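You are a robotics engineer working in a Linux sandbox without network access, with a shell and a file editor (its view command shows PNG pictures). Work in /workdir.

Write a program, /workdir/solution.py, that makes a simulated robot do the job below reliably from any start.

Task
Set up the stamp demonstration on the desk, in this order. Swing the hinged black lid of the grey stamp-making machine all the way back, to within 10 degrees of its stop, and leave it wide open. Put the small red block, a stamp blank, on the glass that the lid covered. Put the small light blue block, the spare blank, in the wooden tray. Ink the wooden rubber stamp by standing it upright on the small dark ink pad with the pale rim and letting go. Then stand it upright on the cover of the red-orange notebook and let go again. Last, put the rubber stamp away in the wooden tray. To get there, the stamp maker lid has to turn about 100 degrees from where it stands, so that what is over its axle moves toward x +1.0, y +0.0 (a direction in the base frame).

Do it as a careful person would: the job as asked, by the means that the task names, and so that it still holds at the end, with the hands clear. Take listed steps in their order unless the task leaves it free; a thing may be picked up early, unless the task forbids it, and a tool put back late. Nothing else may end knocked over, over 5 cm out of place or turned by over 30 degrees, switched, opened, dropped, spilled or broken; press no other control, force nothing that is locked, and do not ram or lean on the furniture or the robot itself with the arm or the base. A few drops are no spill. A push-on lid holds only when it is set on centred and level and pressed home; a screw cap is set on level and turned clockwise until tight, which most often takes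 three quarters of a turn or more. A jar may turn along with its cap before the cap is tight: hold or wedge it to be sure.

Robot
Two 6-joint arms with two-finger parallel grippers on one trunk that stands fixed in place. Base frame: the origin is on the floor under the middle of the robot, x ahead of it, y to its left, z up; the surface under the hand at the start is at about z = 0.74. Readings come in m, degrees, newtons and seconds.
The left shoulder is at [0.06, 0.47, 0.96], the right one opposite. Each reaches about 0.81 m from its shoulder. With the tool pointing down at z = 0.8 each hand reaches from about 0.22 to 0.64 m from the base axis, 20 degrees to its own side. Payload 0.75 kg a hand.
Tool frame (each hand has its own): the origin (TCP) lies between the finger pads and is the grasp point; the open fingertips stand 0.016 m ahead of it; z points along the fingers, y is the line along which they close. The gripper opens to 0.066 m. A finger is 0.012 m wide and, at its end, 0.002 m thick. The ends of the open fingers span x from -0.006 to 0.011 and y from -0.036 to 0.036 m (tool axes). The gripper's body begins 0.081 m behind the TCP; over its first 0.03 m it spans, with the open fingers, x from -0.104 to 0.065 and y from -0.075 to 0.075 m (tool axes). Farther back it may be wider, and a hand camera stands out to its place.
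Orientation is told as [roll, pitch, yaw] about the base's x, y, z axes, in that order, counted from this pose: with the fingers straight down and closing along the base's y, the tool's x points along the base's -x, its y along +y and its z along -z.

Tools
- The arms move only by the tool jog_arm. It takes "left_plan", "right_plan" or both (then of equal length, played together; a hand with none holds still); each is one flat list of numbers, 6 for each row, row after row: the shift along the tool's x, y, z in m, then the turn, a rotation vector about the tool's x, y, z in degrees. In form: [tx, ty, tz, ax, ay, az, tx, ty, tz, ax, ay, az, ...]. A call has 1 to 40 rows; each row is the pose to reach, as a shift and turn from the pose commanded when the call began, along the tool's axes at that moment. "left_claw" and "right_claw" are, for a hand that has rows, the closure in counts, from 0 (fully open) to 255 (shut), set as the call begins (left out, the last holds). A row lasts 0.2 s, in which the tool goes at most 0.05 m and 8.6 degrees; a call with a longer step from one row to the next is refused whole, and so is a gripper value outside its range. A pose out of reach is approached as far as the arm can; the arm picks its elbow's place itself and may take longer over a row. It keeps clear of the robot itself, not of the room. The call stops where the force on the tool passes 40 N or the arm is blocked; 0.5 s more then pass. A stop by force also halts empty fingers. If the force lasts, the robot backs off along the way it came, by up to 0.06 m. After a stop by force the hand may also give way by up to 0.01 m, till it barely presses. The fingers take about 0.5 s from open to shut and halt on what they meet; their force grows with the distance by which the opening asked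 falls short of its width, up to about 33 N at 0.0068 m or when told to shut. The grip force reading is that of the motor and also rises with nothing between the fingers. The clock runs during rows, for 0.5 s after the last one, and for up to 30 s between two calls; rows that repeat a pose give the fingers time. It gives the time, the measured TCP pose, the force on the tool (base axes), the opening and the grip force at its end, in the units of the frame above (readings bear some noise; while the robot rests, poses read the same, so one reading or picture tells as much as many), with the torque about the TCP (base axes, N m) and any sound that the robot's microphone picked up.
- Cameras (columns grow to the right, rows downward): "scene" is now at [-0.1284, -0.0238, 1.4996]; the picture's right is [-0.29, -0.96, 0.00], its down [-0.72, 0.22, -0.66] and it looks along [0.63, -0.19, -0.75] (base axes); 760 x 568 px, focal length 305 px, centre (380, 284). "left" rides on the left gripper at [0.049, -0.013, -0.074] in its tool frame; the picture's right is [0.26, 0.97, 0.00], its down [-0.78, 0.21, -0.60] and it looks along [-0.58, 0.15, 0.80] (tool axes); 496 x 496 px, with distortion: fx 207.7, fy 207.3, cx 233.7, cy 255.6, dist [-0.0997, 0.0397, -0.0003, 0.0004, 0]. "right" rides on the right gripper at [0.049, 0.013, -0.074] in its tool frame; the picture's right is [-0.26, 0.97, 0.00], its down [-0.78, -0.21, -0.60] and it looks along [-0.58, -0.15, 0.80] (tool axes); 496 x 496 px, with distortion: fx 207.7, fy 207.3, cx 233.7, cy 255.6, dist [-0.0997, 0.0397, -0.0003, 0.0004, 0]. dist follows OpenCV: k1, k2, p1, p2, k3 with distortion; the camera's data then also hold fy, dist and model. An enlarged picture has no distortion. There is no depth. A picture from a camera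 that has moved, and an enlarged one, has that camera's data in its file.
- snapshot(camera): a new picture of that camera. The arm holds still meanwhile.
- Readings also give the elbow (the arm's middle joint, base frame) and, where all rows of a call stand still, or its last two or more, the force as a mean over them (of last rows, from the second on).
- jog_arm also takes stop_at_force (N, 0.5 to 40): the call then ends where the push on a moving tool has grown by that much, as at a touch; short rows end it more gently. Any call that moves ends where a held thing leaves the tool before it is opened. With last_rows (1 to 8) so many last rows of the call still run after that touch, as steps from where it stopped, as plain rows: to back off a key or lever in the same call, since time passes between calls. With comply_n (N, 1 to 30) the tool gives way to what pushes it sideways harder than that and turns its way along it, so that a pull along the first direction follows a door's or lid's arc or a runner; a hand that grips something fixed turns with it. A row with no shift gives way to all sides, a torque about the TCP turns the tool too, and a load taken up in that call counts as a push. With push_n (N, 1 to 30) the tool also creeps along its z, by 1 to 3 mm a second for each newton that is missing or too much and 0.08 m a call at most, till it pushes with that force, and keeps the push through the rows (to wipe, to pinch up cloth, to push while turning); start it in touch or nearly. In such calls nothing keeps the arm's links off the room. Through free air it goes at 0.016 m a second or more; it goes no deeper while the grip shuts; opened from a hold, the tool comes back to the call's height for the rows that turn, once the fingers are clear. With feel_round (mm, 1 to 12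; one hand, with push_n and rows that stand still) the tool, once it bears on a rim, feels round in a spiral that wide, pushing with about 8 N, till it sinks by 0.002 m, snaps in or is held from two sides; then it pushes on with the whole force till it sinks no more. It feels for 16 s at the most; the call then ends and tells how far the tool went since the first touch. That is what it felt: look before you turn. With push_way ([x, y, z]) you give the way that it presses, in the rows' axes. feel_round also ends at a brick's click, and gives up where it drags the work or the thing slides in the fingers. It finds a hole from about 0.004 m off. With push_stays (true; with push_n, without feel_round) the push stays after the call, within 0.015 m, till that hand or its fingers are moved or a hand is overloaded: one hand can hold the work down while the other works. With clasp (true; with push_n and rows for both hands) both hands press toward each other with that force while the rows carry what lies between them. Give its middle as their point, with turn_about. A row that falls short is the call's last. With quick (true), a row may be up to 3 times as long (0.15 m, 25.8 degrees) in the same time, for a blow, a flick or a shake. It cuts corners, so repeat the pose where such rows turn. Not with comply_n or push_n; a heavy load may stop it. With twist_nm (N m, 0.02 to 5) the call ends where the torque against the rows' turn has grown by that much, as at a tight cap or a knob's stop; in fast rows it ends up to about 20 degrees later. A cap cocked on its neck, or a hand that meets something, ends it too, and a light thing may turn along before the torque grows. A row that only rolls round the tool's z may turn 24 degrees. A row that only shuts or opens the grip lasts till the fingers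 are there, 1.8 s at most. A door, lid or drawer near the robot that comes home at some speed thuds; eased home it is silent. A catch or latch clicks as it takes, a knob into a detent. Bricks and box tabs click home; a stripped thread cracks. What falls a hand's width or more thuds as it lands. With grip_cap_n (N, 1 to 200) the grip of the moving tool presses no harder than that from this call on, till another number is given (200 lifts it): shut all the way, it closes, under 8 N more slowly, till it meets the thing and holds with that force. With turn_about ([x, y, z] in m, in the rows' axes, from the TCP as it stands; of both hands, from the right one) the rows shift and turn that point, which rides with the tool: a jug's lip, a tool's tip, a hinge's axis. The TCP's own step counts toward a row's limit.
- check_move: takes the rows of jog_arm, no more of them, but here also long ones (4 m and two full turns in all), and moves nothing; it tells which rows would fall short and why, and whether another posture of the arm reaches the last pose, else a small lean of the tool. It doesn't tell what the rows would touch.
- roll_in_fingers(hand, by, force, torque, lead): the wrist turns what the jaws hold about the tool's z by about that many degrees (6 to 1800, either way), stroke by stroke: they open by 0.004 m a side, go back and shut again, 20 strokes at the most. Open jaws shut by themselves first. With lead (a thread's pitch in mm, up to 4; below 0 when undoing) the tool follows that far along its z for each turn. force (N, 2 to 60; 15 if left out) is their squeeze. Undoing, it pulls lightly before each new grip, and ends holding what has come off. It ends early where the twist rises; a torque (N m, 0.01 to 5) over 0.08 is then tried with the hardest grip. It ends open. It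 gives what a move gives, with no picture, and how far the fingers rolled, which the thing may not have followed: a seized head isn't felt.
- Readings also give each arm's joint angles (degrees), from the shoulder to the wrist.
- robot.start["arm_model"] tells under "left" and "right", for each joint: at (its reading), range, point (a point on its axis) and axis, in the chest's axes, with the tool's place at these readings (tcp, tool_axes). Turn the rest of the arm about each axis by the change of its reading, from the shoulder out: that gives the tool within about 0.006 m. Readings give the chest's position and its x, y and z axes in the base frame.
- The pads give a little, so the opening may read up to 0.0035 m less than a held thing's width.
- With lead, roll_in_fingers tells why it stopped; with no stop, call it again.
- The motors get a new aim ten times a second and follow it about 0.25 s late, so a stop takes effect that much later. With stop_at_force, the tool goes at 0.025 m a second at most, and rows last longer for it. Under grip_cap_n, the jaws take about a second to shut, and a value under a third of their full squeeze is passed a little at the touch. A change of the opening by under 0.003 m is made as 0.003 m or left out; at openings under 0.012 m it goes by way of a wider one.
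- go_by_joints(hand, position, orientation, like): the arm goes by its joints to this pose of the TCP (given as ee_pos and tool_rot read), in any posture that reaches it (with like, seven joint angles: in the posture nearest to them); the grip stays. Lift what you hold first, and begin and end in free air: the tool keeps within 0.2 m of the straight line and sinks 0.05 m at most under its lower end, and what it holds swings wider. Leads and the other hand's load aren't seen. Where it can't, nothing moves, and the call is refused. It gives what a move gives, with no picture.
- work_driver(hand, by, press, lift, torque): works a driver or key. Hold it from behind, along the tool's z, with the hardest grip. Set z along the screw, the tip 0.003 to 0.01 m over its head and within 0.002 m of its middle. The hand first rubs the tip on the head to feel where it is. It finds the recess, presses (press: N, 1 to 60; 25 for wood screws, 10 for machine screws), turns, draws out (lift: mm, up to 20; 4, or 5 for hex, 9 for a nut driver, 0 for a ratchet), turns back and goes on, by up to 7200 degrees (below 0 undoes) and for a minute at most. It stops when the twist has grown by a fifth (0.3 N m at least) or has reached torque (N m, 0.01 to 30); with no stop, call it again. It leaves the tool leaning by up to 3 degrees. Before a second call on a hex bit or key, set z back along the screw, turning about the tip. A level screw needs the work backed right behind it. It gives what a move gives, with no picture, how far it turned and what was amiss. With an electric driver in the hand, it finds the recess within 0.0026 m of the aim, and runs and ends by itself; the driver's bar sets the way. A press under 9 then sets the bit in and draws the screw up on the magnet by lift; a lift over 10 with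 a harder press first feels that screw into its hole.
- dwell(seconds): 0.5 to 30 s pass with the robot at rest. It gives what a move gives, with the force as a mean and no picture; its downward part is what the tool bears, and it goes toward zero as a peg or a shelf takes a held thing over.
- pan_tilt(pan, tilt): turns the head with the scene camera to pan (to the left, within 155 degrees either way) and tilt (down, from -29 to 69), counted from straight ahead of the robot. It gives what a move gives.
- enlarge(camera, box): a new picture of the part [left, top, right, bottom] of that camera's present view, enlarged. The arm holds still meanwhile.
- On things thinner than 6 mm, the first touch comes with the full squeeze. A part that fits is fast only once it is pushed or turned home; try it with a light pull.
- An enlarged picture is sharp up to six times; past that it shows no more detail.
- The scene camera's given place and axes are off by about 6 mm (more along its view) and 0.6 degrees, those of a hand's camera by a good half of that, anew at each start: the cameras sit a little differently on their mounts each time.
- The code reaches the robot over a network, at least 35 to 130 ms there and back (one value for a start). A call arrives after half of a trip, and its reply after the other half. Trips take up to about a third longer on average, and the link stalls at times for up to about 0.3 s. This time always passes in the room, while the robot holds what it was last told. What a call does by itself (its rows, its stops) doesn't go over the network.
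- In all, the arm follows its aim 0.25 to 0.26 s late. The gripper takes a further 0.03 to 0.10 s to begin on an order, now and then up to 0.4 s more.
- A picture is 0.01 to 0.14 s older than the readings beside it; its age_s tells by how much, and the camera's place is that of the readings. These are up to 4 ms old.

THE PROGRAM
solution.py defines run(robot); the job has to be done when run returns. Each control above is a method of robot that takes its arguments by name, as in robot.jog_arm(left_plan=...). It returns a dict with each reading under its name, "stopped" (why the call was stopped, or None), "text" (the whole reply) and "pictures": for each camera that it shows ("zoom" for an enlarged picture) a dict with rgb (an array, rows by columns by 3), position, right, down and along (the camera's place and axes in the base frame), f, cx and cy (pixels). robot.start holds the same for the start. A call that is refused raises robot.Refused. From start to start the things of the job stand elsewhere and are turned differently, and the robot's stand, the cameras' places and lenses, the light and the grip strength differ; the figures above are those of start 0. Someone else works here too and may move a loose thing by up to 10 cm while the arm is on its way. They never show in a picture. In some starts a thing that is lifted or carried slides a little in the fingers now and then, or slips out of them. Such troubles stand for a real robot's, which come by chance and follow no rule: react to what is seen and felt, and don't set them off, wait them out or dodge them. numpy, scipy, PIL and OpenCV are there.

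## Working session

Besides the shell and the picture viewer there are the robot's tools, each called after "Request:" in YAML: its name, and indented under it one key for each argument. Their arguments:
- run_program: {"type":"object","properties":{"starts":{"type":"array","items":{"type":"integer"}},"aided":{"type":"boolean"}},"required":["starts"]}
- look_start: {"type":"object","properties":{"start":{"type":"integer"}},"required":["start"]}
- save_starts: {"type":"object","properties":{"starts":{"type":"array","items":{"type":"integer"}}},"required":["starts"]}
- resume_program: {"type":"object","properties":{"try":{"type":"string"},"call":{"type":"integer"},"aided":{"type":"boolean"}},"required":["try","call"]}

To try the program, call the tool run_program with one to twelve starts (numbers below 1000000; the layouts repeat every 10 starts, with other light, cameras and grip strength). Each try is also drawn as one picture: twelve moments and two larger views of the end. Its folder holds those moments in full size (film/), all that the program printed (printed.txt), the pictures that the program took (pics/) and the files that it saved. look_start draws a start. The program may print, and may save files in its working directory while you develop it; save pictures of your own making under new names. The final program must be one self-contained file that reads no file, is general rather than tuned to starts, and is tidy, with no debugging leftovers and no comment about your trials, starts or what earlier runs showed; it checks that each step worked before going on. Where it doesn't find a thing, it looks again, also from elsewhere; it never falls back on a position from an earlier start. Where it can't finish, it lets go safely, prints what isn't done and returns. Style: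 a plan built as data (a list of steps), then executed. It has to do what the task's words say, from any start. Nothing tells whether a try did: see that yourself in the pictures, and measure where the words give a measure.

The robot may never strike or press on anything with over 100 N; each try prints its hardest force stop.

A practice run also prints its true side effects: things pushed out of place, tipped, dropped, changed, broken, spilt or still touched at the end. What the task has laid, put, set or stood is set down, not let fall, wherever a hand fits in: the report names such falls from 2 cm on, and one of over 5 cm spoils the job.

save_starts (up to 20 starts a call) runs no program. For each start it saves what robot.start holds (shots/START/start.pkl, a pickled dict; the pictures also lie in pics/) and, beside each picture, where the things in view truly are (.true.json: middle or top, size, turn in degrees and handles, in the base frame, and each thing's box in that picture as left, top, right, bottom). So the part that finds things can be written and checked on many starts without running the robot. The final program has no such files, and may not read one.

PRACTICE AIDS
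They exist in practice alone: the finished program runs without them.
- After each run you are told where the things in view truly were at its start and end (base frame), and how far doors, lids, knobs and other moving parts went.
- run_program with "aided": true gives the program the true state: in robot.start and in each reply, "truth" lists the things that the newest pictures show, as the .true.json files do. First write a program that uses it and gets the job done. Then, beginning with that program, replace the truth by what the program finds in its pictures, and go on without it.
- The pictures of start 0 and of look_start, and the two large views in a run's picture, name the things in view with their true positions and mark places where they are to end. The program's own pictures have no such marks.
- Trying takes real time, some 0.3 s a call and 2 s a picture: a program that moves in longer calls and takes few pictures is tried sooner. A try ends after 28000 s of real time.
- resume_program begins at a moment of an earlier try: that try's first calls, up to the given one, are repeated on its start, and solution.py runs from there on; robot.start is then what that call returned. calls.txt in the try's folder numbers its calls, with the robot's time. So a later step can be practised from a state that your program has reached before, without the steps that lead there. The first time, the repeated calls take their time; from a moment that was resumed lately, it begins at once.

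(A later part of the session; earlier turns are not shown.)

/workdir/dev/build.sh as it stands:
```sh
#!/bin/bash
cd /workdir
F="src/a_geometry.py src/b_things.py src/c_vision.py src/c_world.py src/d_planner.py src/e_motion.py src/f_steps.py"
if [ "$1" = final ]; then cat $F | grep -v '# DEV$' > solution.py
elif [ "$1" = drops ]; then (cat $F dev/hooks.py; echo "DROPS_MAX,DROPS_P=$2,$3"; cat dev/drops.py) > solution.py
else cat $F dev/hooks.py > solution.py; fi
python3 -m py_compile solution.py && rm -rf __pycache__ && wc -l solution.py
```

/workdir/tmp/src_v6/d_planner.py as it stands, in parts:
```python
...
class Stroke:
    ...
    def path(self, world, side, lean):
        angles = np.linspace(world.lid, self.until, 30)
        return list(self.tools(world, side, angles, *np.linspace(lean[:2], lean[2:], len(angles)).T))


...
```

```bash
cd /workdir && wc -l solution.py && md5sum solution.py && cp solution.py tmp/solution_check.py && dev/build.sh final && md5sum solution.py && python3 -m py_compile solution.py && head -60 solution.py
```

```text
1900 solution.py
d80ca6ec5bab7bb6a42a11fd7c04e393  solution.py
1900 solution.py
d80ca6ec5bab7bb6a42a11fd7c04e393  solution.py
"""Sets up the stamp demonstration on the desk.

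The job is the list of steps in PLAN.  Things are found by fitting their outlines to the
pictures; the same fits calibrate the arms and the cameras.  Poses are 4 x 4 matrices in the
base frame, lengths are in metres and angles in degrees unless a name says otherwise.
"""
import contextlib
import itertools
from dataclasses import dataclass

import cv2
import numpy as np
from scipy.spatial.transform import Rotation

DESK = 0.74
UP = np.array([0.0, 0.0, 1.0])


class Trouble(Exception):
    """An attempt did not work out; the step may be tried again."""


# ----------------------------------------------------------------------------- poses

def shift(x=0.0, y=0.0, z=0.0):
    pose = np.eye(4)
    pose[:3, 3] = x, y, z
    return pose


def turn(axis, degrees):
    """Turn about "x", "y" or "z"; an array of angles gives an array of poses."""
    angle = np.radians(degrees)
    i, j = {"x": (1, 2), "y": (2, 0), "z": (0, 1)}[axis]
    pose = np.tile(np.eye(4), np.shape(angle) + (1, 1))
    pose[..., i, i] = pose[..., j, j] = np.cos(angle)
    pose[..., j, i] = np.sin(angle)
    pose[..., i, j] = -np.sin(angle)
    return pose


def nudge(step):
    """The pose for a shift and a rotation vector (radians), six numbers in all."""
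    pose = shift(*step[:3])
    pose[:3, :3] = cv2.Rodrigues(np.array(step[3:], float))[0]
    return pose


def step_between(start, end):
    """The inverse of nudge: the step from one pose to another, in the axes of the first."""
    pose = invert(start) @ end
    return np.r_[pose[:3, 3], Rotation.from_matrix(pose[:3, :3]).as_rotvec()]


def invert(pose):
    return np.linalg.inv(pose)


def carry(pose, points):
    return points @ np.swapaxes(pose[..., :3, :3], -1, -2) + pose[..., None, :3, 3]
```

Request:
run_program:
  starts: [6000,6001,6002,6003,6004,6005,6006,6007,6008,6009]

```text
start 6000: the program ran to its end; ended at 315 s after 214 calls; force stops 0; side effects: none; picture: runs/036_start6000/film.png
truly, at the start (base frame, m): stamp maker lid middle [0.571, -0.13, 0.872], turned to -0.0 degrees (shut 0.0, open 100.0); self-inking stamp blank middle [0.465, -0.306, 0.759], turned 7.0 degrees; self-inking stamp blank middle [0.641, -0.313, 0.759], turned 49.0 degrees; finished work tray middle [0.531, 0.137, 0.752], turned -152.0 degrees; rubber stamp middle [0.375, -0.398, 0.777], turned -167.0 degrees; ink pad middle [0.31, -0.011, 0.747], turned 114.0 degrees; pocket notebook middle [0.276, -0.224, 0.744], turned -179.0 degrees; flash key of the stamp maker middle [0.48, -0.218, 0.835], slid to -0.0 (shut 0.0, open 0.004); order clipboard middle [0.39, 0.39, 0.744], turned -90.0 degrees
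truly, at the end (base frame, m): stamp maker lid middle [0.656, -0.13, 0.983], turned to 96.7 degrees (shut 0.0, open 100.0); self-inking stamp blank middle [0.579, -0.131, 0.851], turned 180.0 degrees; stamp maker glass top [0.58, -0.13, 0.832], turned -90.0 degrees; self-inking stamp blank middle [0.496, 0.118, 0.764], turned 118.0 degrees; finished work tray middle [0.533, 0.135, 0.752], turned -152.0 degrees; rubber stamp middle [0.569, 0.152, 0.782], turned 18.0 degrees; ink pad middle [0.31, -0.011, 0.747], turned 115.0 degrees; pocket notebook middle [0.276, -0.224, 0.744], turned -179.0 degrees; order clipboard middle [0.39, 0.39, 0.744], turned -90.0 degrees; flash key of the stamp maker middle [0.48, -0.218, 0.835], slid to -0.0 (shut 0.0, open 0.004); invitation sample album middle [0.402, 0.765, 0.762], turned -98.0 degrees
truly, parts that move: stamp maker lid turns from 0 (shut) to 100 (open) degrees: -0 at the start, -0 to 96.7 on the way, 96.7 at the end; flash key of the stamp maker slides from 0 (shut) to 4 (open) mm: -0 at the start, -0 to -0 on the way, -0 at the end; stamp maker power switch turns from -25 (shut) to 25 (open) degrees: -25 at the start, -25 to -25 on the way, -25 at the end

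start 6001: the program ran to its end; ended at 351 s after 254 calls; force stops 0; side effects: none; picture: runs/036_start6001/film.png
truly, at the start (base frame, m): stamp maker lid middle [0.521, -0.08, 0.872], turned to -0.0 degrees (shut 0.0, open 100.0); self-inking stamp blank middle [0.387, -0.251, 0.759], turned 168.0 degrees; self-inking stamp blank middle [0.562, -0.242, 0.759], turned -77.0 degrees; finished work tray middle [0.537, 0.138, 0.752], turned 175.0 degrees; rubber stamp middle [0.304, -0.282, 0.777], turned -23.0 degrees; ink pad middle [0.235, 0.229, 0.747], turned -15.0 degrees; pocket notebook middle [0.301, -0.114, 0.744], turned -31.0 degrees; flash key of the stamp maker middle [0.43, -0.168, 0.835], slid to -0.0 (shut 0.0, open 0.004); order clipboard middle [0.34, 0.44, 0.744], turned -90.0 degrees; stamp maker power switch middle [0.54, 0.012, 0.85], turned to -25.0 degrees (shut -25.0, open 25.0)
truly, at the end (base frame, m): stamp maker lid middle [0.606, -0.08, 0.983], turned to 97.0 degrees (shut 0.0, open 100.0); self-inking stamp blank middle [0.531, -0.076, 0.851], turned 0.0 degrees; stamp maker glass top [0.53, -0.08, 0.832], turned -90.0 degrees; self-inking stamp blank middle [0.502, 0.137, 0.764], turned -95.0 degrees; finished work tray middle [0.54, 0.136, 0.752], turned 175.0 degrees; rubber stamp middle [0.58, 0.133, 0.782], turned 6.0 degrees; ink pad middle [0.236, 0.228, 0.747], turned -15.0 degrees; pocket notebook middle [0.301, -0.114, 0.744], turned -31.0 degrees; order clipboard middle [0.34, 0.44, 0.744], turned -90.0 degrees; flash key of the stamp maker middle [0.43, -0.168, 0.835], slid to -0.0 (shut 0.0, open 0.004)
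truly, parts that move: stamp maker lid turns from 0 (shut) to 100 (open) degrees: -0 at the start, -0 to 97 on the way, 97 at the end; flash key of the stamp maker slides from 0 (shut) to 4 (open) mm: -0 at the start, -0 to -0 on the way, -0 at the end; stamp maker power switch turns from -25 (shut) to 25 (open) degrees: -25 at the start, -25 to -25 on the way, -25 at the end
put the red blank on the glass: the red blank has been moved

start 6002: the program ran to its end; ended at 352 s after 223 calls; force stops 0; side effects: none; picture: runs/036_start6002/film.png
truly, at the start (base frame, m): stamp maker lid middle [0.571, -0.08, 0.872], turned to -0.0 degrees (shut 0.0, open 100.0); self-inking stamp blank middle [0.597, -0.251, 0.759], turned 104.0 degrees; self-inking stamp blank middle [0.702, -0.328, 0.759], turned -106.0 degrees; finished work tray middle [0.521, 0.149, 0.752], turned 33.0 degrees; rubber stamp middle [0.42, -0.266, 0.777], turned 179.0 degrees; ink pad middle [0.352, 0.031, 0.747], turned -73.0 degrees; pocket notebook middle [0.265, -0.134, 0.744], turned 43.0 degrees; flash key of the stamp maker middle [0.48, -0.168, 0.835], slid to -0.0 (shut 0.0, open 0.004); order clipboard middle [0.39, 0.44, 0.744], turned -90.0 degrees
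truly, at the end (base frame, m): stamp maker lid middle [0.66, -0.08, 0.983], turned to 99.1 degrees (shut 0.0, open 100.0); self-inking stamp blank middle [0.583, -0.077, 0.851], turned 1.0 degrees; stamp maker glass top [0.58, -0.08, 0.832], turned -90.0 degrees; self-inking stamp blank middle [0.489, 0.127, 0.764], turned -57.0 degrees; finished work tray middle [0.522, 0.148, 0.752], turned 33.0 degrees; rubber stamp middle [0.556, 0.169, 0.782], turned 24.0 degrees; ink pad middle [0.352, 0.031, 0.747], turned -73.0 degrees; pocket notebook middle [0.265, -0.134, 0.744], turned 43.0 degrees; order clipboard middle [0.39, 0.44, 0.744], turned -90.0 degrees; flash key of the stamp maker middle [0.48, -0.168, 0.835], slid to -0.0 (shut 0.0, open 0.004)
truly, parts that move: stamp maker lid turns from 0 (shut) to 100 (open) degrees: -0 at the start, -0 to 99.1 on the way, 99.1 at the end; flash key of the stamp maker slides from 0 (shut) to 4 (open) mm: -0 at the start, -0 to -0 on the way, -0 at the end; stamp maker power switch turns from -25 (shut) to 25 (open) degrees: -25 at the start, -25 to -25 on the way, -25 at the end

start 6003: the program ran to its end; ended at 383 s after 221 calls; force stops 0; side effects: none; picture: runs/036_start6003/film.png
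truly, at the start (base frame, m): stamp maker lid middle [0.521, -0.08, 0.872], turned to -0.0 degrees (shut 0.0, open 100.0); self-inking stamp blank middle [0.46, -0.319, 0.759], turned 108.0 degrees; self-inking stamp blank middle [0.617, -0.315, 0.759], turned 8.0 degrees; finished work tray middle [0.56, 0.21, 0.752], turned 93.0 degrees; rubber stamp middle [0.387, -0.354, 0.777], turned -127.0 degrees; ink pad middle [0.219, 0.068, 0.747], turned 103.0 degrees; pocket notebook middle [0.227, -0.146, 0.744], turned -19.0 degrees; flash key of the stamp maker middle [0.43, -0.168, 0.835], slid to -0.0 (shut 0.0, open 0.004); order clipboard middle [0.34, 0.44, 0.744], turned -90.0 degrees
truly, at the end (base frame, m): stamp maker lid middle [0.611, -0.08, 0.983], turned to 99.6 degrees (shut 0.0, open 100.0); self-inking stamp blank middle [0.532, -0.08, 0.851], turned 180.0 degrees; stamp maker glass top [0.53, -0.08, 0.832], turned -90.0 degrees; self-inking stamp blank middle [0.565, 0.166, 0.764], turned 3.0 degrees; finished work tray middle [0.561, 0.21, 0.752], turned 93.0 degrees; rubber stamp middle [0.561, 0.251, 0.782], turned 102.0 degrees; ink pad middle [0.22, 0.071, 0.747], turned 103.0 degrees; pocket notebook middle [0.227, -0.146, 0.744], turned -19.0 degrees; order clipboard middle [0.34, 0.44, 0.744], turned -90.0 degrees; flash key of the stamp maker middle [0.43, -0.168, 0.835], slid to -0.0 (shut 0.0, open 0.004); stamp offer sign middle [0.76, 0.402, 1.05], turned -78.0 degrees
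truly, parts that move: stamp maker lid turns from 0 (shut) to 100 (open) degrees: -0 at the start, -0 to 99.6 on the way, 99.6 at the end; flash key of the stamp maker slides from 0 (shut) to 4 (open) mm: -0 at the start, -0 to -0 on the way, -0 at the end; stamp maker power switch turns from -25 (shut) to 25 (open) degrees: -25 at the start, -25 to -25 on the way, -25 at the end

start 6004: the program ran to its end; ended at 311 s after 216 calls; force stops 0; side effects: none; picture: runs/036_start6004/film.png
truly, at the start (base frame, m): stamp maker lid middle [0.571, -0.13, 0.872], turned to -0.0 degrees (shut 0.0, open 100.0); self-inking stamp blank middle [0.518, -0.432, 0.759], turned 162.0 degrees; self-inking stamp blank middle [0.651, -0.359, 0.759], turned 82.0 degrees; finished work tray middle [0.567, 0.144, 0.752], turned 7.0 degrees; rubber stamp middle [0.423, -0.454, 0.777], turned -162.0 degrees; ink pad middle [0.343, -0.048, 0.747], turned -136.0 degrees; pocket notebook middle [0.287, -0.187, 0.744], turned 115.0 degrees; flash key of the stamp maker middle [0.48, -0.218, 0.835], slid to -0.0 (shut 0.0, open 0.004); order clipboard middle [0.39, 0.39, 0.744], turned -90.0 degrees
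truly, at the end (base frame, m): stamp maker lid middle [0.661, -0.13, 0.983], turned to 100.0 degrees (shut 0.0, open 100.0); self-inking stamp blank middle [0.58, -0.126, 0.851], turned 0.0 degrees; stamp maker glass top [0.58, -0.13, 0.832], turned -90.0 degrees; self-inking stamp blank middle [0.529, 0.14, 0.764], turned 97.0 degrees; finished work tray middle [0.568, 0.143, 0.752], turned 7.0 degrees; rubber stamp middle [0.61, 0.148, 0.782], turned -164.0 degrees; ink pad middle [0.344, -0.048, 0.747], turned -137.0 degrees; pocket notebook middle [0.288, -0.186, 0.744], turned 115.0 degrees; order clipboard middle [0.39, 0.39, 0.744], turned -90.0 degrees; flash key of the stamp maker middle [0.48, -0.218, 0.835], slid to -0.0 (shut 0.0, open 0.004); invitation sample album middle [0.402, 0.765, 0.762], turned -98.0 degrees
truly, parts that move: stamp maker lid turns from 0 (shut) to 100 (open) degrees: -0 at the start, -0 to 100 on the way, 100 at the end; flash key of the stamp maker slides from 0 (shut) to 4 (open) mm: -0 at the start, -0 to -0 on the way, -0 at the end; stamp maker power switch turns from -25 (shut) to 25 (open) degrees: -25 at the start, -25 to -25 on the way, -25 at the end

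start 6005: the program ran to its end; ended at 418 s after 229 calls; force stops 0; side effects: none; picture: runs/036_start6005/film.png
truly, at the start (base frame, m): stamp maker lid middle [0.571, -0.08, 0.872], turned to -0.0 degrees (shut 0.0, open 100.0); self-inking stamp blank middle [0.631, -0.289, 0.759], turned 171.0 degrees; self-inking stamp blank middle [0.673, -0.372, 0.759], turned -134.0 degrees; finished work tray middle [0.515, 0.129, 0.752], turned -163.0 degrees; rubber stamp middle [0.426, -0.341, 0.777], turned -152.0 degrees; ink pad middle [0.229, 0.086, 0.747], turned 102.0 degrees; pocket notebook middle [0.337, -0.094, 0.744], turned 132.0 degrees; flash key of the stamp maker middle [0.48, -0.168, 0.835], slid to -0.0 (shut 0.0, open 0.004); order clipboard middle [0.39, 0.44, 0.744], turned -90.0 degrees
truly, at the end (base frame, m): stamp maker lid middle [0.659, -0.08, 0.983], turned to 98.6 degrees (shut 0.0, open 100.0); self-inking stamp blank middle [0.581, -0.08, 0.851], turned -179.0 degrees; stamp maker glass top [0.58, -0.08, 0.832], turned -90.0 degrees; self-inking stamp blank middle [0.483, 0.114, 0.764], turned -73.0 degrees; finished work tray middle [0.519, 0.127, 0.752], turned -163.0 degrees; rubber stamp middle [0.557, 0.138, 0.782], turned -153.0 degrees; ink pad middle [0.229, 0.086, 0.747], turned 102.0 degrees; pocket notebook middle [0.338, -0.093, 0.744], turned 132.0 degrees; order clipboard middle [0.39, 0.44, 0.744], turned -90.0 degrees; flash key of the stamp maker middle [0.48, -0.168, 0.835], slid to -0.0 (shut 0.0, open 0.004)
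truly, parts that move: stamp maker lid turns from 0 (shut) to 100 (open) degrees: -0 at the start, -0 to 98.6 on the way, 98.6 at the end; flash key of the stamp maker slides from 0 (shut) to 4 (open) mm: -0 at the start, -0 to -0 on the way, -0 at the end; stamp maker power switch turns from -25 (shut) to 25 (open) degrees: -25 at the start, -25 to -25 on the way, -25 at the end

start 6006: the program ran to its end; ended at 358 s after 245 calls; force stops 0; side effects: none; picture: runs/036_start6006/film.png
truly, at the start (base frame, m): stamp maker lid middle [0.571, -0.13, 0.872], turned to -0.0 degrees (shut 0.0, open 100.0); self-inking stamp blank middle [0.45, -0.461, 0.759], turned 47.0 degrees; self-inking stamp blank middle [0.638, -0.461, 0.759], turned -45.0 degrees; finished work tray middle [0.532, 0.189, 0.752], turned 4.0 degrees; rubber stamp middle [0.426, -0.327, 0.777], turned -118.0 degrees; ink pad middle [0.383, -0.051, 0.747], turned 153.0 degrees; pocket notebook middle [0.274, -0.268, 0.744], turned -68.0 degrees; flash key of the stamp maker middle [0.48, -0.218, 0.835], slid to -0.0 (shut 0.0, open 0.004); order clipboard middle [0.39, 0.39, 0.744], turned -90.0 degrees
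truly, at the end (base frame, m): stamp maker lid middle [0.659, -0.13, 0.983], turned to 98.3 degrees (shut 0.0, open 100.0); self-inking stamp blank middle [0.584, -0.13, 0.851], turned -179.0 degrees; stamp maker glass top [0.58, -0.13, 0.832], turned -90.0 degrees; self-inking stamp blank middle [0.492, 0.186, 0.764], turned 95.0 degrees; finished work tray middle [0.534, 0.188, 0.752], turned 4.0 degrees; rubber stamp middle [0.577, 0.189, 0.782], turned -6.0 degrees; ink pad middle [0.383, -0.051, 0.747], turned 153.0 degrees; pocket notebook middle [0.274, -0.268, 0.744], turned -68.0 degrees; order clipboard middle [0.39, 0.39, 0.744], turned -90.0 degrees; flash key of the stamp maker middle [0.48, -0.218, 0.835], slid to -0.0 (shut 0.0, open 0.004); invitation sample album middle [0.402, 0.765, 0.762], turned -98.0 degrees
truly, parts that move: stamp maker lid turns from 0 (shut) to 100 (open) degrees: -0 at the start, -0 to 98.3 on the way, 98.3 at the end; flash key of the stamp maker slides from 0 (shut) to 4 (open) mm: -0 at the start, -0 to -0 on the way, -0 at the end; stamp maker power switch turns from -25 (shut) to 25 (open) degrees: -25 at the start, -25 to -25 on the way, -25 at the end

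start 6007: the program ran to its end; ended at 402 s after 220 calls; force stops 0; side effects: none; picture: runs/036_start6007/film.png
truly, at the start (base frame, m): stamp maker lid middle [0.571, -0.13, 0.872], turned to -0.0 degrees (shut 0.0, open 100.0); self-inking stamp blank middle [0.477, -0.441, 0.759], turned 43.0 degrees; self-inking stamp blank middle [0.487, -0.297, 0.759], turned 51.0 degrees; finished work tray middle [0.504, 0.116, 0.752], turned -19.0 degrees; rubber stamp middle [0.36, -0.369, 0.777], turned -6.0 degrees; ink pad middle [0.25, 0.142, 0.747], turned -87.0 degrees; pocket notebook middle [0.283, -0.21, 0.744], turned -90.0 degrees; flash key of the stamp maker middle [0.48, -0.218, 0.835], slid to -0.0 (shut 0.0, open 0.004); order clipboard middle [0.39, 0.39, 0.744], turned -90.0 degrees
truly, at the end (base frame, m): stamp maker lid middle [0.661, -0.13, 0.983], turned to 100.0 degrees (shut 0.0, open 100.0); self-inking stamp blank middle [0.582, -0.132, 0.851], turned 180.0 degrees; stamp maker glass top [0.58, -0.13, 0.832], turned -90.0 degrees; self-inking stamp blank middle [0.466, 0.128, 0.764], turned 72.0 degrees; finished work tray middle [0.504, 0.116, 0.752], turned -19.0 degrees; rubber stamp middle [0.54, 0.103, 0.782], turned -8.0 degrees; ink pad middle [0.25, 0.143, 0.747], turned -87.0 degrees; pocket notebook middle [0.283, -0.21, 0.744], turned -90.0 degrees; order clipboard middle [0.39, 0.39, 0.744], turned -90.0 degrees; flash key of the stamp maker middle [0.48, -0.218, 0.835], slid to -0.0 (shut 0.0, open 0.004); invitation sample album middle [0.402, 0.765, 0.762], turned -98.0 degrees
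truly, parts that move: stamp maker lid turns from 0 (shut) to 100 (open) degrees: -0 at the start, -0 to 100 on the way, 100 at the end; flash key of the stamp maker slides from 0 (shut) to 4 (open) mm: -0 at the start, -0 to -0 on the way, -0 at the end; stamp maker power switch turns from -25 (shut) to 25 (open) degrees: -25 at the start, -25 to -25 on the way, -25 at the end

start 6008: the program ran to its end; ended at 336 s after 221 calls; force stops 0; side effects: none; picture: runs/036_start6008/film.png
truly, at the start (base frame, m): stamp maker lid middle [0.571, -0.13, 0.872], turned to -0.0 degrees (shut 0.0, open 100.0); self-inking stamp blank middle [0.483, -0.287, 0.759], turned -41.0 degrees; self-inking stamp blank middle [0.622, -0.457, 0.759], turned 152.0 degrees; finished work tray middle [0.521, 0.121, 0.752], turned 176.0 degrees; rubber stamp middle [0.379, -0.344, 0.777], turned -115.0 degrees; ink pad middle [0.283, 0.08, 0.747], turned 150.0 degrees; pocket notebook middle [0.338, -0.175, 0.744], turned -84.0 degrees; flash key of the stamp maker middle [0.48, -0.218, 0.835], slid to -0.0 (shut 0.0, open 0.004); order clipboard middle [0.39, 0.39, 0.744], turned -90.0 degrees
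truly, at the end (base frame, m): stamp maker lid middle [0.661, -0.13, 0.983], turned to 100.0 degrees (shut 0.0, open 100.0); self-inking stamp blank middle [0.58, -0.131, 0.851], turned 179.0 degrees; stamp maker glass top [0.58, -0.13, 0.832], turned -90.0 degrees; self-inking stamp blank middle [0.483, 0.124, 0.764], turned -94.0 degrees; finished work tray middle [0.522, 0.12, 0.752], turned 176.0 degrees; rubber stamp middle [0.564, 0.116, 0.782], turned 6.0 degrees; ink pad middle [0.283, 0.08, 0.747], turned 150.0 degrees; pocket notebook middle [0.337, -0.173, 0.744], turned -84.0 degrees; order clipboard middle [0.39, 0.39, 0.744], turned -90.0 degrees; flash key of the stamp maker middle [0.48, -0.218, 0.835], slid to -0.0 (shut 0.0, open 0.004); invitation sample album middle [0.402, 0.765, 0.762], turned -98.0 degrees
truly, parts that move: stamp maker lid turns from 0 (shut) to 100 (open) degrees: -0 at the start, -0 to 100 on the way, 100 at the end; flash key of the stamp maker slides from 0 (shut) to 4 (open) mm: -0 at the start, -0 to -0 on the way, -0 at the end; stamp maker power switch turns from -25 (shut) to 25 (open) degrees: -25 at the start, -25 to -25 on the way, -25 at the end

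start 6009: the program ran to its end; ended at 355 s after 223 calls; force stops 0; side effects: none; picture: runs/036_start6009/film.png
truly, at the start (base frame, m): stamp maker lid middle [0.521, -0.08, 0.872], turned to -0.0 degrees (shut 0.0, open 100.0); self-inking stamp blank middle [0.481, -0.236, 0.759], turned -134.0 degrees; self-inking stamp blank middle [0.712, -0.305, 0.759], turned 70.0 degrees; finished work tray middle [0.513, 0.16, 0.752], turned 96.0 degrees; rubber stamp middle [0.399, -0.277, 0.777], turned -41.0 degrees; ink pad middle [0.322, 0.165, 0.747], turned 70.0 degrees; pocket notebook middle [0.285, -0.113, 0.744], turned -175.0 degrees; flash key of the stamp maker middle [0.43, -0.168, 0.835], slid to -0.0 (shut 0.0, open 0.004); order clipboard middle [0.34, 0.44, 0.744], turned -90.0 degrees
truly, at the end (base frame, m): stamp maker lid middle [0.608, -0.08, 0.983], turned to 97.7 degrees (shut 0.0, open 100.0); self-inking stamp blank middle [0.529, -0.08, 0.851], turned -179.0 degrees; stamp maker glass top [0.53, -0.08, 0.832], turned -90.0 degrees; self-inking stamp blank middle [0.512, 0.199, 0.764], turned -173.0 degrees; finished work tray middle [0.514, 0.159, 0.752], turned 96.0 degrees; rubber stamp middle [0.511, 0.119, 0.782], turned -93.0 degrees; ink pad middle [0.322, 0.168, 0.747], turned 70.0 degrees; pocket notebook middle [0.285, -0.113, 0.744], turned -175.0 degrees; order clipboard middle [0.34, 0.44, 0.744], turned -90.0 degrees; flash key of the stamp maker middle [0.43, -0.168, 0.835], slid to -0.0 (shut 0.0, open 0.004); stamp offer sign middle [0.76, 0.402, 1.05], turned -78.0 degrees
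truly, parts that move: stamp maker lid turns from 0 (shut) to 100 (open) degrees: -0 at the start, -0 to 97.7 on the way, 97.7 at the end; flash key of the stamp maker slides from 0 (shut) to 4 (open) mm: -0 at the start, -0 to -0 on the way, -0 at the end; stamp maker power switch turns from -25 (shut) to 25 (open) degrees: -25 at the start, -25 to -25 on the way, -25 at the end
```

```bash
cd /workdir && for s in 6000 6001 6002 6003 6004 6005 6006 6007 6008 6009; do echo "== $s"; cat runs/036_start$s/printed.txt; done; ls runs/036_start6000; ls runs/036_start6000/film; ls runs/036_start6000/pics | head -30; ls runs/036_start6000/pics | wc -l; sed -n 1,20p runs/036_start6000/calls.txt | cut -c1-200
```

```text
== 6000
== 6001
put the red blank on the glass: the red blank has been moved
== 6002
== 6003
== 6004
== 6005
== 6006
== 6007
== 6008
== 6009
calls.txt
film
film.png
pics
printed.txt
solution.py
00_0s.png
01_21s.png
02_37s.png
03_63s.png
04_88s.png
05_111s.png
06_131s.png
07_159s.png
08_190s.png
09_224s.png
10_271s.png
11_315s.png
000_left.json
000_left.png
000_right.json
000_right.png
000_scene.json
000_scene.png
002_zoom.json
002_zoom.png
003_zoom.json
003_zoom.png
004_zoom.json
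004_zoom.png
006_zoom.json
006_zoom.png
007_zoom.json
007_zoom.png
010_left.json
010_left.png
014_right.json
014_right.png
016_right.json
016_right.png
021_right.json
021_right.png
023_right.json
023_right.png
033_zoom.json
033_zoom.png
037_right.json
037_right.png
198
1 2.5 s jog_arm
2 2.5 s enlarge
3 4.5 s enlarge
4 5.7 s enlarge
5 5.9 s enlarge
6 6.1 s enlarge
7 11.2 s jog_arm
8 11.3 s snapshot
9 15.9 s jog_arm
10 20.7 s jog_arm
11 20.8 s snapshot
12 24.1 s jog_arm
13 24.2 s snapshot
14 25.9 s jog_arm
15 31.4 s jog_arm
16 31.4 s snapshot
17 33.1 s jog_arm
18 33.1 s snapshot
19 34.6 s jog_arm
20 37.0 s jog_arm
```

View /workdir/runs/036_start6001/film.png

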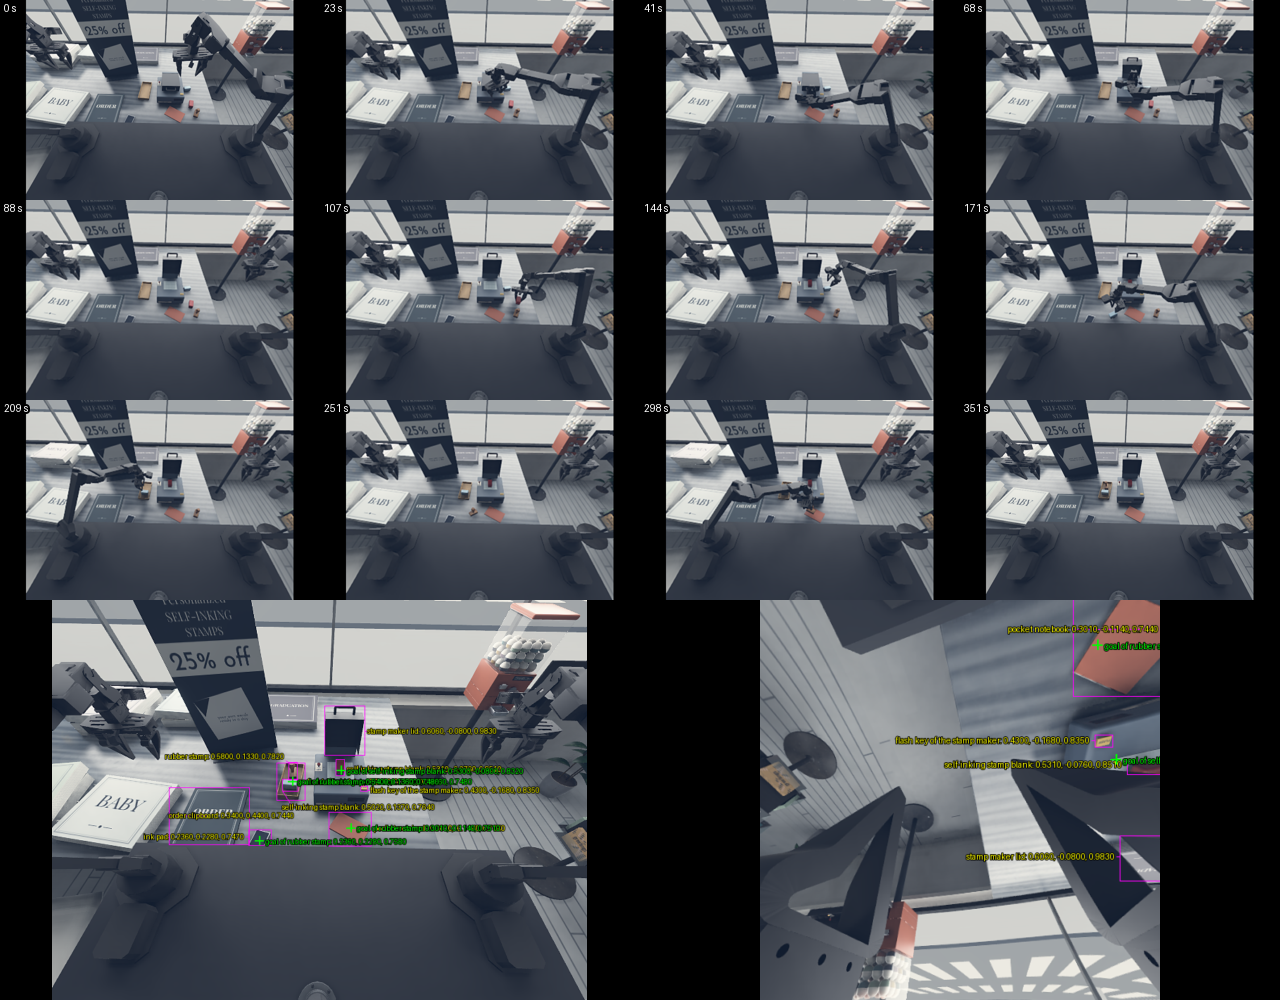

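```bash
cd /workdir && cat src/f_steps.py; ls runs/036_start6000/pics/*.png | tail -50 | xargs -n1 basename | tr '\n' ' '; cat runs/036_start6000/pics/$(ls runs/036_start6000/pics | grep json | tail -3 | head -1)
```

```text
# ----------------------------------------------------------------------------- working

DESK_PARTS = [(0.5, -0.27, 0.76), (0.48, 0.06, 0.76), (0.33, -0.18, 0.76), (0.33, 0.1, 0.76)]
DESK_CORNERS = [(x, y, 0.76) for x in (0.33, 0.63) for y in (-0.36, -0.05, 0.26)]
# (hand, x, y, z, pitch, spin) from which a hand's camera overlooks a part of the desk
LOOKOUTS = [("left", 0.36, 0.1, 0.96, 0, 0), ("right", 0.33, -0.1, 0.96, 0, -30),
            ("right", 0.44, -0.33, 0.97, 0, 0), ("right", 0.27, -0.27, 0.95, 0, -25),
            ("right", 0.62, -0.38, 0.95, 25, 0), ("left", 0.52, 0.2, 0.96, 20, 0),
            ("left", 0.25, 0.2, 0.95, 0, 35), ("left", 0.25, 0.06, 0.95, 0, 45),
            ("right", 0.25, -0.08, 0.95, 0, -45)]


def lookout_pose(side, x, y, z, pitch, spin):
    heading = np.degrees(np.arctan2(y - SHOULDERS[side][1, 3], x - SHOULDERS[side][0, 3]))
    return shift(x, y, z) @ turn("z", heading + spin) @ turn("y", -pitch) @ POINTING_DOWN


class Worker:
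    """The robot's skills: finding, picking up and setting down things, and opening the lid."""

    def __init__(self, robot):
        self.world, self.refused = World(robot), robot.Refused
        self.arms = {side: Arm(robot, self.world, side) for side in SHOULDERS}

    def use(self, side):
        self.arms[OTHER[side]].park()
        return self.arms[side]

    def park(self):
        for arm in self.arms.values():
            arm.park()

    def back_off(self):
        """After trouble, take the hands up from whatever they are near."""
        for arm in self.arms.values():
            solids = [DESK_SOLID] + self.world.solids(self.world.held_by(arm.side))
            if arm_gap(arm.side, joints_for(arm.side, arm.tool), arm.gap, solids) < 0.025:
                arm.slide(way_out(arm.tool) * HOVER)

    # finding

    def look_from(self, lookout, *wanted):
        arm = self.use(lookout[0])
        arm.travel(lookout_pose(*lookout))
        if arm.gap < 0.05 and not self.world.held_by(arm.side):
            arm.open_to(FULL_GAP)
        return self.world.look(arm.side, *wanted)

    def lookouts_for(self, place):
        """The lookouts, those first from which the place shows near and just above the fingers."""
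        def remoteness(lookout):
            seen = carry(invert(lookout_pose(*lookout) @ self.world.mounts[lookout[0]]), place[None])[0]
            return np.linalg.norm(seen) + 0.2 * np.linalg.norm(seen[:2] / max(seen[2], 0.01) - (0, -0.55))

        return sorted(LOOKOUTS, key=remoteness)

    def survey(self):
        """Find the things, and look at them with each hand, which calibrates its arm."""
        self.park()
        for part in DESK_PARTS:
            self.world.glance(part)
        self.find("stamp maker")
        for lookout in LOOKOUTS[:3]:
            self.look_from(lookout)
        for name in THINGS:
            if not self.world.is_sure_of(name):
                self.find(name)

    def looks_near(self, name):
        """Look for a thing where it was last seen; yields what each look found."""
        world = self.world
        place = world.pose(name)[:3, 3] if name in world.poses else world.lost.get(name)
        if place is not None:
            yield world.glance(place, name)
            self.park()
            yield world.glance(place, name)
            for lookout in self.lookouts_for(place)[:2]:
                yield self.look_from(lookout, name)

    def looks_around(self, name):
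        """Look for a thing all over the desk; yields what each look found."""
        self.park()
        for corner in DESK_CORNERS:
            yield self.world.glance(corner, name)
        for lookout in LOOKOUTS:
            yield self.look_from(lookout, name)

    def look_for(self, name):
        """Look from one place after the other until there is no doubt; gives whether the thing showed at all."""
        world, seen = self.world, False
        for looks in (self.looks_near(name), self.looks_around(name)):
            for found in looks:
                seen = seen or found.get(name)
                if seen and world.is_sure_of(name):
                    return True
            if not seen and name in world.poses and name != "stamp maker":
                world.lose(name)
        return seen

    def find(self, name):
        if not self.look_for(name):
            raise Trouble(f"the {name} is not to be seen")
        if self.world.may_have_fallen(name):
            self.look_from(self.lookouts_for(self.world.pose(name)[:3, 3])[0], name)

    def sees(self, arm, *names):
        """For each thing, whether the hand's camera or else the head's shows it; None if neither can tell."""
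        world = self.world
        by_hand, by_head = world.look(arm.side, *names), {}
        if not all(by_hand[name] for name in names):
            by_head = world.glance(world.pose(names[0])[:3, 3], *names)
        return [max(by_hand[name], by_head.get(name), key=[None, False, True].index) for name in names]

    # the lid

    def approach_lid(self, stroke):
        """Bring a hand to the start of the stroke; gives its arm and the poses of the stroke."""
        side, lean = stroke.plan(self.world)
        print("   stroke", side, lean)  # DEV
        arm = self.use(side)
        arm.open_to(stroke.opening)
        arm.travel(stroke.path(self.world, side, lean)[0] @ shift(z=-stroke.hover))
        for back in (0.025, 0):
            self.world.look(side)
            path = stroke.path(self.world, side, lean)
            if not arm.reach(path[0] @ shift(z=-back)):
                arm.slide(-stroke.hover * arm.tool[:3, 2])
                raise Trouble("the hand met something on its way to the lid")
        return arm, path

    def lift_lid(self):
        arm, path = self.approach_lid(LIFT_BY_BAR)
        arm.open_to(0, grip_cap_n=15)
        if 0.004 < arm.gap < 0.016 and arm.follow(path):
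            self.world.lid = LIFT_BY_BAR.until
        arm.open_to(0.022, grip_cap_n=200)
        arm.slide(-0.08 * arm.tool[:3, 2])
        arm.park()

    def push_lid(self):
        arm, path = self.approach_lid(PUSH_HOME)
        arm.follow(path, pace=0.005)
        self.world.lid = LID_STOP
        arm.slide(-0.12 * arm.tool[:3, 2])
        arm.park()

    # carrying

    def pick(self, name, grip):
        world, arm, layout = self.world, self.use(grip.side), self.world.layout()
        world.failures.append(world.pose(name) @ grip.grasp)
        arm.open_to(grip.opening)
        arm.travel(backed(world.pose(name) @ grip.grasp, HOVER))
        for height, tries in ((0.045, 1), (0.022, 0), (0, 0), (0, 0)):
            if not self.sees(arm, name)[0]:
                raise Trouble(f"the {name} is no longer where it was")
            world.confirm(layout)
            if not arm.reach(backed(world.pose(name) @ grip.grasp, height), tries):
                raise Trouble(f"the hand met something on its way to the {name}")
        arm.open_to(0)
        if abs(arm.gap - THINGS[name].width) > 0.007:
            arm.open_to(grip.opening)
            raise Trouble(f"the fingers did not get a good hold of the {name}")
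        world.failures.pop()
        world.take_hold(name, arm.side)
        world.look(arm.side, name)  # DEV
        arm.slide(way_out(arm.tool) * 0.04)
        self.sees(arm, name)

    def hold(self, name):
        """The grip in which the thing is held now."""
        side = self.world.holder[name]
        return Grip(side, invert(self.world.poses[name]), 0, 0, joints_for(side, self.world.tool(side)))

    def place(self, name, spot, *support):
        """Stand the held thing on a spot, which lies on the support or else on the desk."""
        world, arm, layout = self.world, self.arms[self.world.holder[name]], self.world.layout()

        def base():
            return world.pose(*support) if support else np.eye(4)

        def goal():
            return base() @ on_base @ invert(world.poses[name])

        on_base = invert(base()) @ spot
        planned = goal()
        world.failures.append(planned)
        arm.travel(backed(planned, 0.05), 0.025)
        for height in (0.032, 0.016, 0.004):
            if False in self.sees(arm, name, *support)[1:]:
                raise Trouble(f"the {support[0]} is no longer where it was")
            world.confirm(layout)
            if has_moved(planned, goal()):
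                raise Trouble(f"the {name} has slid in the fingers")
            arm.reach(moved(goal(), height * UP), tries=0)
        arm.touch_down(goal()[2, 3])
        self.sees(arm, name)
        if has_moved(goal(), arm.tool) or arm.tool[2, 3] - goal()[2, 3] > 0.012:
            raise Trouble(f"the {name} has not come down on its place")
        world.failures.pop()
        self.release(name)
        if not self.sees(arm, name)[0]:
            self.find(name)

    def release(self, name):
        arm = self.arms[self.world.holder[name]]
        self.world.let_go(name)
        arm.open_to(THINGS[name].release, rows=4)
        arm.slide(way_out(arm.tool) * (HOVER + 0.01))

    def unload(self, name):
        """Get a thing out of the hand safely: on a free spot, or else on whatever lies under it."""
        world, arm = self.world, self.arms[self.world.holder[name]]
        _, _, spot = best_landing(world, name, [self.hold(name)], resting_spots(world, name, arm.side))
        if spot is not None:
            with contextlib.suppress(Trouble):
                self.place(name, spot)
        if name in world.holder:
            pose = world.pose(name)
            height = THINGS[name].corners(pose)[:, 2].min() - world.level_under(name, pose[:3, 3])
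            level = arm.tool[2, 3] - height
            arm.slide(-max(height - 0.01, 0) * UP)
            arm.touch_down(level)
            self.release(name)


# ----------------------------------------------------------------------------- the steps

class Survey:
    title = "find the things"
    lasting = False

    def advance(self, worker):
        worker.survey()

    def is_done(self, worker):
        return len(worker.world.poses) == len(THINGS)


class OpenLid:
    title = "swing the stamp maker's lid all the way back"
    lasting = True

    def advance(self, worker):
        if worker.world.lid < 65:
            worker.lift_lid()
        else:
            worker.push_lid()

    def is_done(self, worker):
        return worker.world.measure_lid() >= LID_STOP - 6


@dataclass
class Put:
    """Stand a thing on a site.  Where no one arm reaches both, it changes hands by way of the desk."""
    name: str
    site: Site
    lasting: bool = True
    next_site: Site = None
    bearable: float = 3.5

    @property
    def title(self):
        return f"put the {self.name} {self.site.label}"

    def spots(self, world):
        spots = self.site.spots(world, self.name)
        if spots and self.next_site and self.next_site.support in world.poses:
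            side = nearer_hand(self.next_site.frame(world))
            costs = np.array([stretch(side, pose) for pose, _ in spots])
            spots = [(pose, cost + extra) for (pose, cost), extra in zip(spots, costs - costs.min())]
        return spots

    def way(self, world, grips):
        """The next move's grip and spot, and the support unless it is the desk; takes each hand's grips."""
        name, spots = self.name, self.spots(world)
        cost, grip, spot = cheapest(world, name, grips, spots)
        print("   way", name, "direct", cost, grip and grip.side, [own[0].cost if own else None for own in grips])  # DEV
        if cost <= self.bearable:
            return grip, spot, self.site.support
        onward, taker, _ = cheapest(world, name, [free_grips(world, name, side) for side in SHOULDERS], spots)
        if taker is None:
            raise Trouble(f"no arm reaches the {self.site.support}")
        ways = [(cost - onward - self.bearable, grip, spot, self.site.support),
                cheapest(world, name, grips, desk_spots(world, name, taker.side, world.stance(name)))]
        cost, pose = min(way[0] for way in ways), world.pose(name)
        if np.isinf(cost) or cost > 9 and not np.allclose(THINGS[name].rest_near(pose), world.stance(name)):
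            # There is no room here to take it so that it can be stood up: it is moved into the open first.
            ways = [cheapest(world, name, grips, resting_spots(world, name, nearer_hand(pose), 0.1))]
        print("   ways", onward, taker.side, [way[0] for way in ways])  # DEV
        cost, *way = min(ways, key=lambda way: way[0])
        if np.isinf(cost):
            raise Trouble(f"no arm can take the {name} there")
        return way

    def advance(self, worker):
        world = worker.world
        worker.find(self.site.support)
        if self.name not in world.holder:
            worker.find(self.name)
            if self.name in world.set_down and self.site.bears(world, self.name):
                return
            grips = [grips_for(world, self.name, side, world.pose(self.name)) for side in SHOULDERS]
            worker.pick(self.name, self.way(world, grips)[0])
        worker.place(self.name, *self.way(world, [[worker.hold(self.name)]])[1:])

    def is_done(self, worker):
        world, names = worker.world, {self.name, self.site.support}
        if names <= set(world.layout()):
            world.glance(world.pose(self.name)[:3, 3], *names)
            return self.site.bears(world, self.name)
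        return False


class ClearHands:
    title = "empty the hands and take them away"
    lasting = False

    def advance(self, worker):
        for name in list(worker.world.holder):
            worker.unload(name)
        worker.park()

    def is_done(self, worker):
        return not worker.world.holder


ON_GLASS = Site("on the glass", "stamp maker", GLASS, GLASS_HALF, [(0, 0)], 0.018)
ON_PAD = Site("on the ink pad", "ink pad", shift(z=PAD_TOP), PAD, [(0, 0)], 0.0105)
ON_COVER = Site("on the notebook", "notebook", shift(z=COVER_TOP), COVER,
                list(itertools.product((-0.012, 0, 0.012), (-0.036, -0.018, 0, 0.018, 0.036))), 0.014)
IN_TRAY = Site("in the tray", "tray", shift(z=TRAY_FLOOR), TRAY_INSIDE,
               [(x, 0) for x in np.arange(-0.05, 0.051, 0.01)], 0.018)
IN_TRAY_END = Site("in the tray", "tray", shift(z=TRAY_FLOOR), TRAY_INSIDE,
                   [(x, 0) for x in (-0.05, -0.04, 0.04, 0.05)], 0.018)

PLAN = [
    Survey(),
    OpenLid(),
    Put("red blank", ON_GLASS),
    Put("blue blank", IN_TRAY_END),
    Put("rubber stamp", ON_PAD, lasting=False),
    Put("rubber stamp", ON_COVER, lasting=False, next_site=IN_TRAY, bearable=8),
    Put("rubber stamp", IN_TRAY, bearable=8),
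]
TRIES = 14


def carry_out(step, worker, check_first=False):
    """Work on a step until it is seen to be done; False if that does not come about."""
    troubled = False
    for attempt in range(TRIES):
        try:
            if troubled:
                troubled = False
                worker.back_off()
            if attempt or not check_first:
                step.advance(worker)
            if step.is_done(worker):
                print("done:", step.title)  # DEV
                return True
        except (Trouble, ValueError, worker.refused) as trouble:
            print(f"{step.title}: {trouble}")
            troubled = True
    return False


def run(robot):
    worker = Worker(robot)
    undone = list(itertools.dropwhile(lambda step: carry_out(step, worker), PLAN))
    if not undone:
        carry_out(ClearHands(), worker)
        undone = [step for step in PLAN if step.lasting and not carry_out(step, worker, check_first=True)]
    if not carry_out(ClearHands(), worker):
        undone.append(ClearHands())
    for step in undone:
        print("not done:", step.title)
132_left.png 134_left.png 137_left.png 139_left.png 142_left.png 145_left.png 146_zoom.png 147_zoom.png 148_zoom.png 153_right.png 156_right.png 158_right.png 160_right.png 163_right.png 166_right.png 168_right.png 170_right.png 174_right.png 177_right.png 178_zoom.png 179_zoom.png 180_zoom.png 184_right.png 186_right.png 188_right.png 190_right.png 193_right.png 196_right.png 198_right.png 200_right.png 203_right.png 206_right.png 207_zoom.png 208_zoom.png 209_zoom.png 215_left.png 217_left.png 219_left.png 222_left.png 225_left.png 227_left.png 229_left.png 231_left.png 236_left.png 239_left.png 240_zoom.png 242_zoom.png 243_zoom.png 244_zoom.png 245_zoom.png {"position": [-0.1283, -0.0131,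 1.4963], "right": [-0.1642, -0.9864, 0.0], "down": [-0.7656, 0.1275, -0.6305], "along": [0.622, -0.1036, -0.7762], "f": 1369.7, "cx": 378.0, "cy": 482.2, "age_s": 0.107}
```

```bash
cd /workdir && cat > dev/proof.py <<'E'
import sys,glob,json,os,numpy as np,cv2
T={6000:((0.31,-0.011),(0.276,-0.224)),6001:((0.235,0.229),(0.301,-0.114)),6002:((0.352,0.031),(0.265,-0.134)),
6003:((0.219,0.068),(0.227,-0.146)),6004:((0.343,-0.048),(0.287,-0.187)),6005:((0.229,0.086),(0.337,-0.094)),
6006:((0.383,-0.051),(0.274,-0.268)),6007:((0.25,0.142),(0.283,-0.21)),6008:((0.283,0.08),(0.338,-0.175)),6009:((0.322,0.165),(0.285,-0.113))}
def proj(c,p):
    d=np.array(p)-c['position']; z=d@c['along']
    return c['cx']+c['f']*(d@c['right'])/z, c['cy']+c['f']*(d@c['down'])/z
rows=[]
for s in map(int,sys.argv[2:]):
    d=f'runs/{sys.argv[1]}_start{s}/pics'
    fs=sorted(glob.glob(d+'/*.png'))
    # groups of zooms; the hand picture just before each group
    groups=[i for i,f in enumerate(fs) if 'zoom' in f and 'zoom' not in fs[i-1]]
    cells=[]
    for which in (0,1):
        p=np.r_[T[6000+s%10][which],0.77]
        best=None
        for i in groups[len(groups)//2-1:]:
            c=json.load(open(fs[i][:-4]+'.json')); h=json.load(open(fs[i-1][:-4]+'.json'))
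            if np.linalg.norm(np.array(h['position'])[:2]-p[:2])>0.16: continue
            im=cv2.imread(fs[i]); u,v=proj(c,p)
            off=np.hypot(u-im.shape[1]/2,v-im.shape[0]/2)
            if best is None or off<best[0]: best=(off,i,u,v)
        off,i,u,v=best
        im=cv2.imread(fs[i]); 
        crop=cv2.getRectSubPix(im,(240,240),(float(u),float(v)))
        hand=cv2.resize(cv2.imread(fs[i-1]),(240,240),interpolation=cv2.INTER_AREA)
        for x,f in ((crop,fs[i]),(hand,fs[i-1])):
            x[:]=np.clip(255*(x/255.)**0.7,0,255)
            cv2.putText(x,f'{s} {os.path.basename(f)[:-4]}',(3,14),0,0.45,(0,255,255),1)
        cells+=[hand,crop]
    rows.append(np.hstack(cells))
cv2.imwrite('tmp/a.png',np.vstack(rows))
E
python3 dev/proof.py 036 6000 6001 6002 6003 6004 && cp tmp/a.png tmp/p1.png && python3 dev/proof.py 036 6005 6006 6007 6008 6009 && cp tmp/a.png tmp/p2.png
```

```text
(no output)
```

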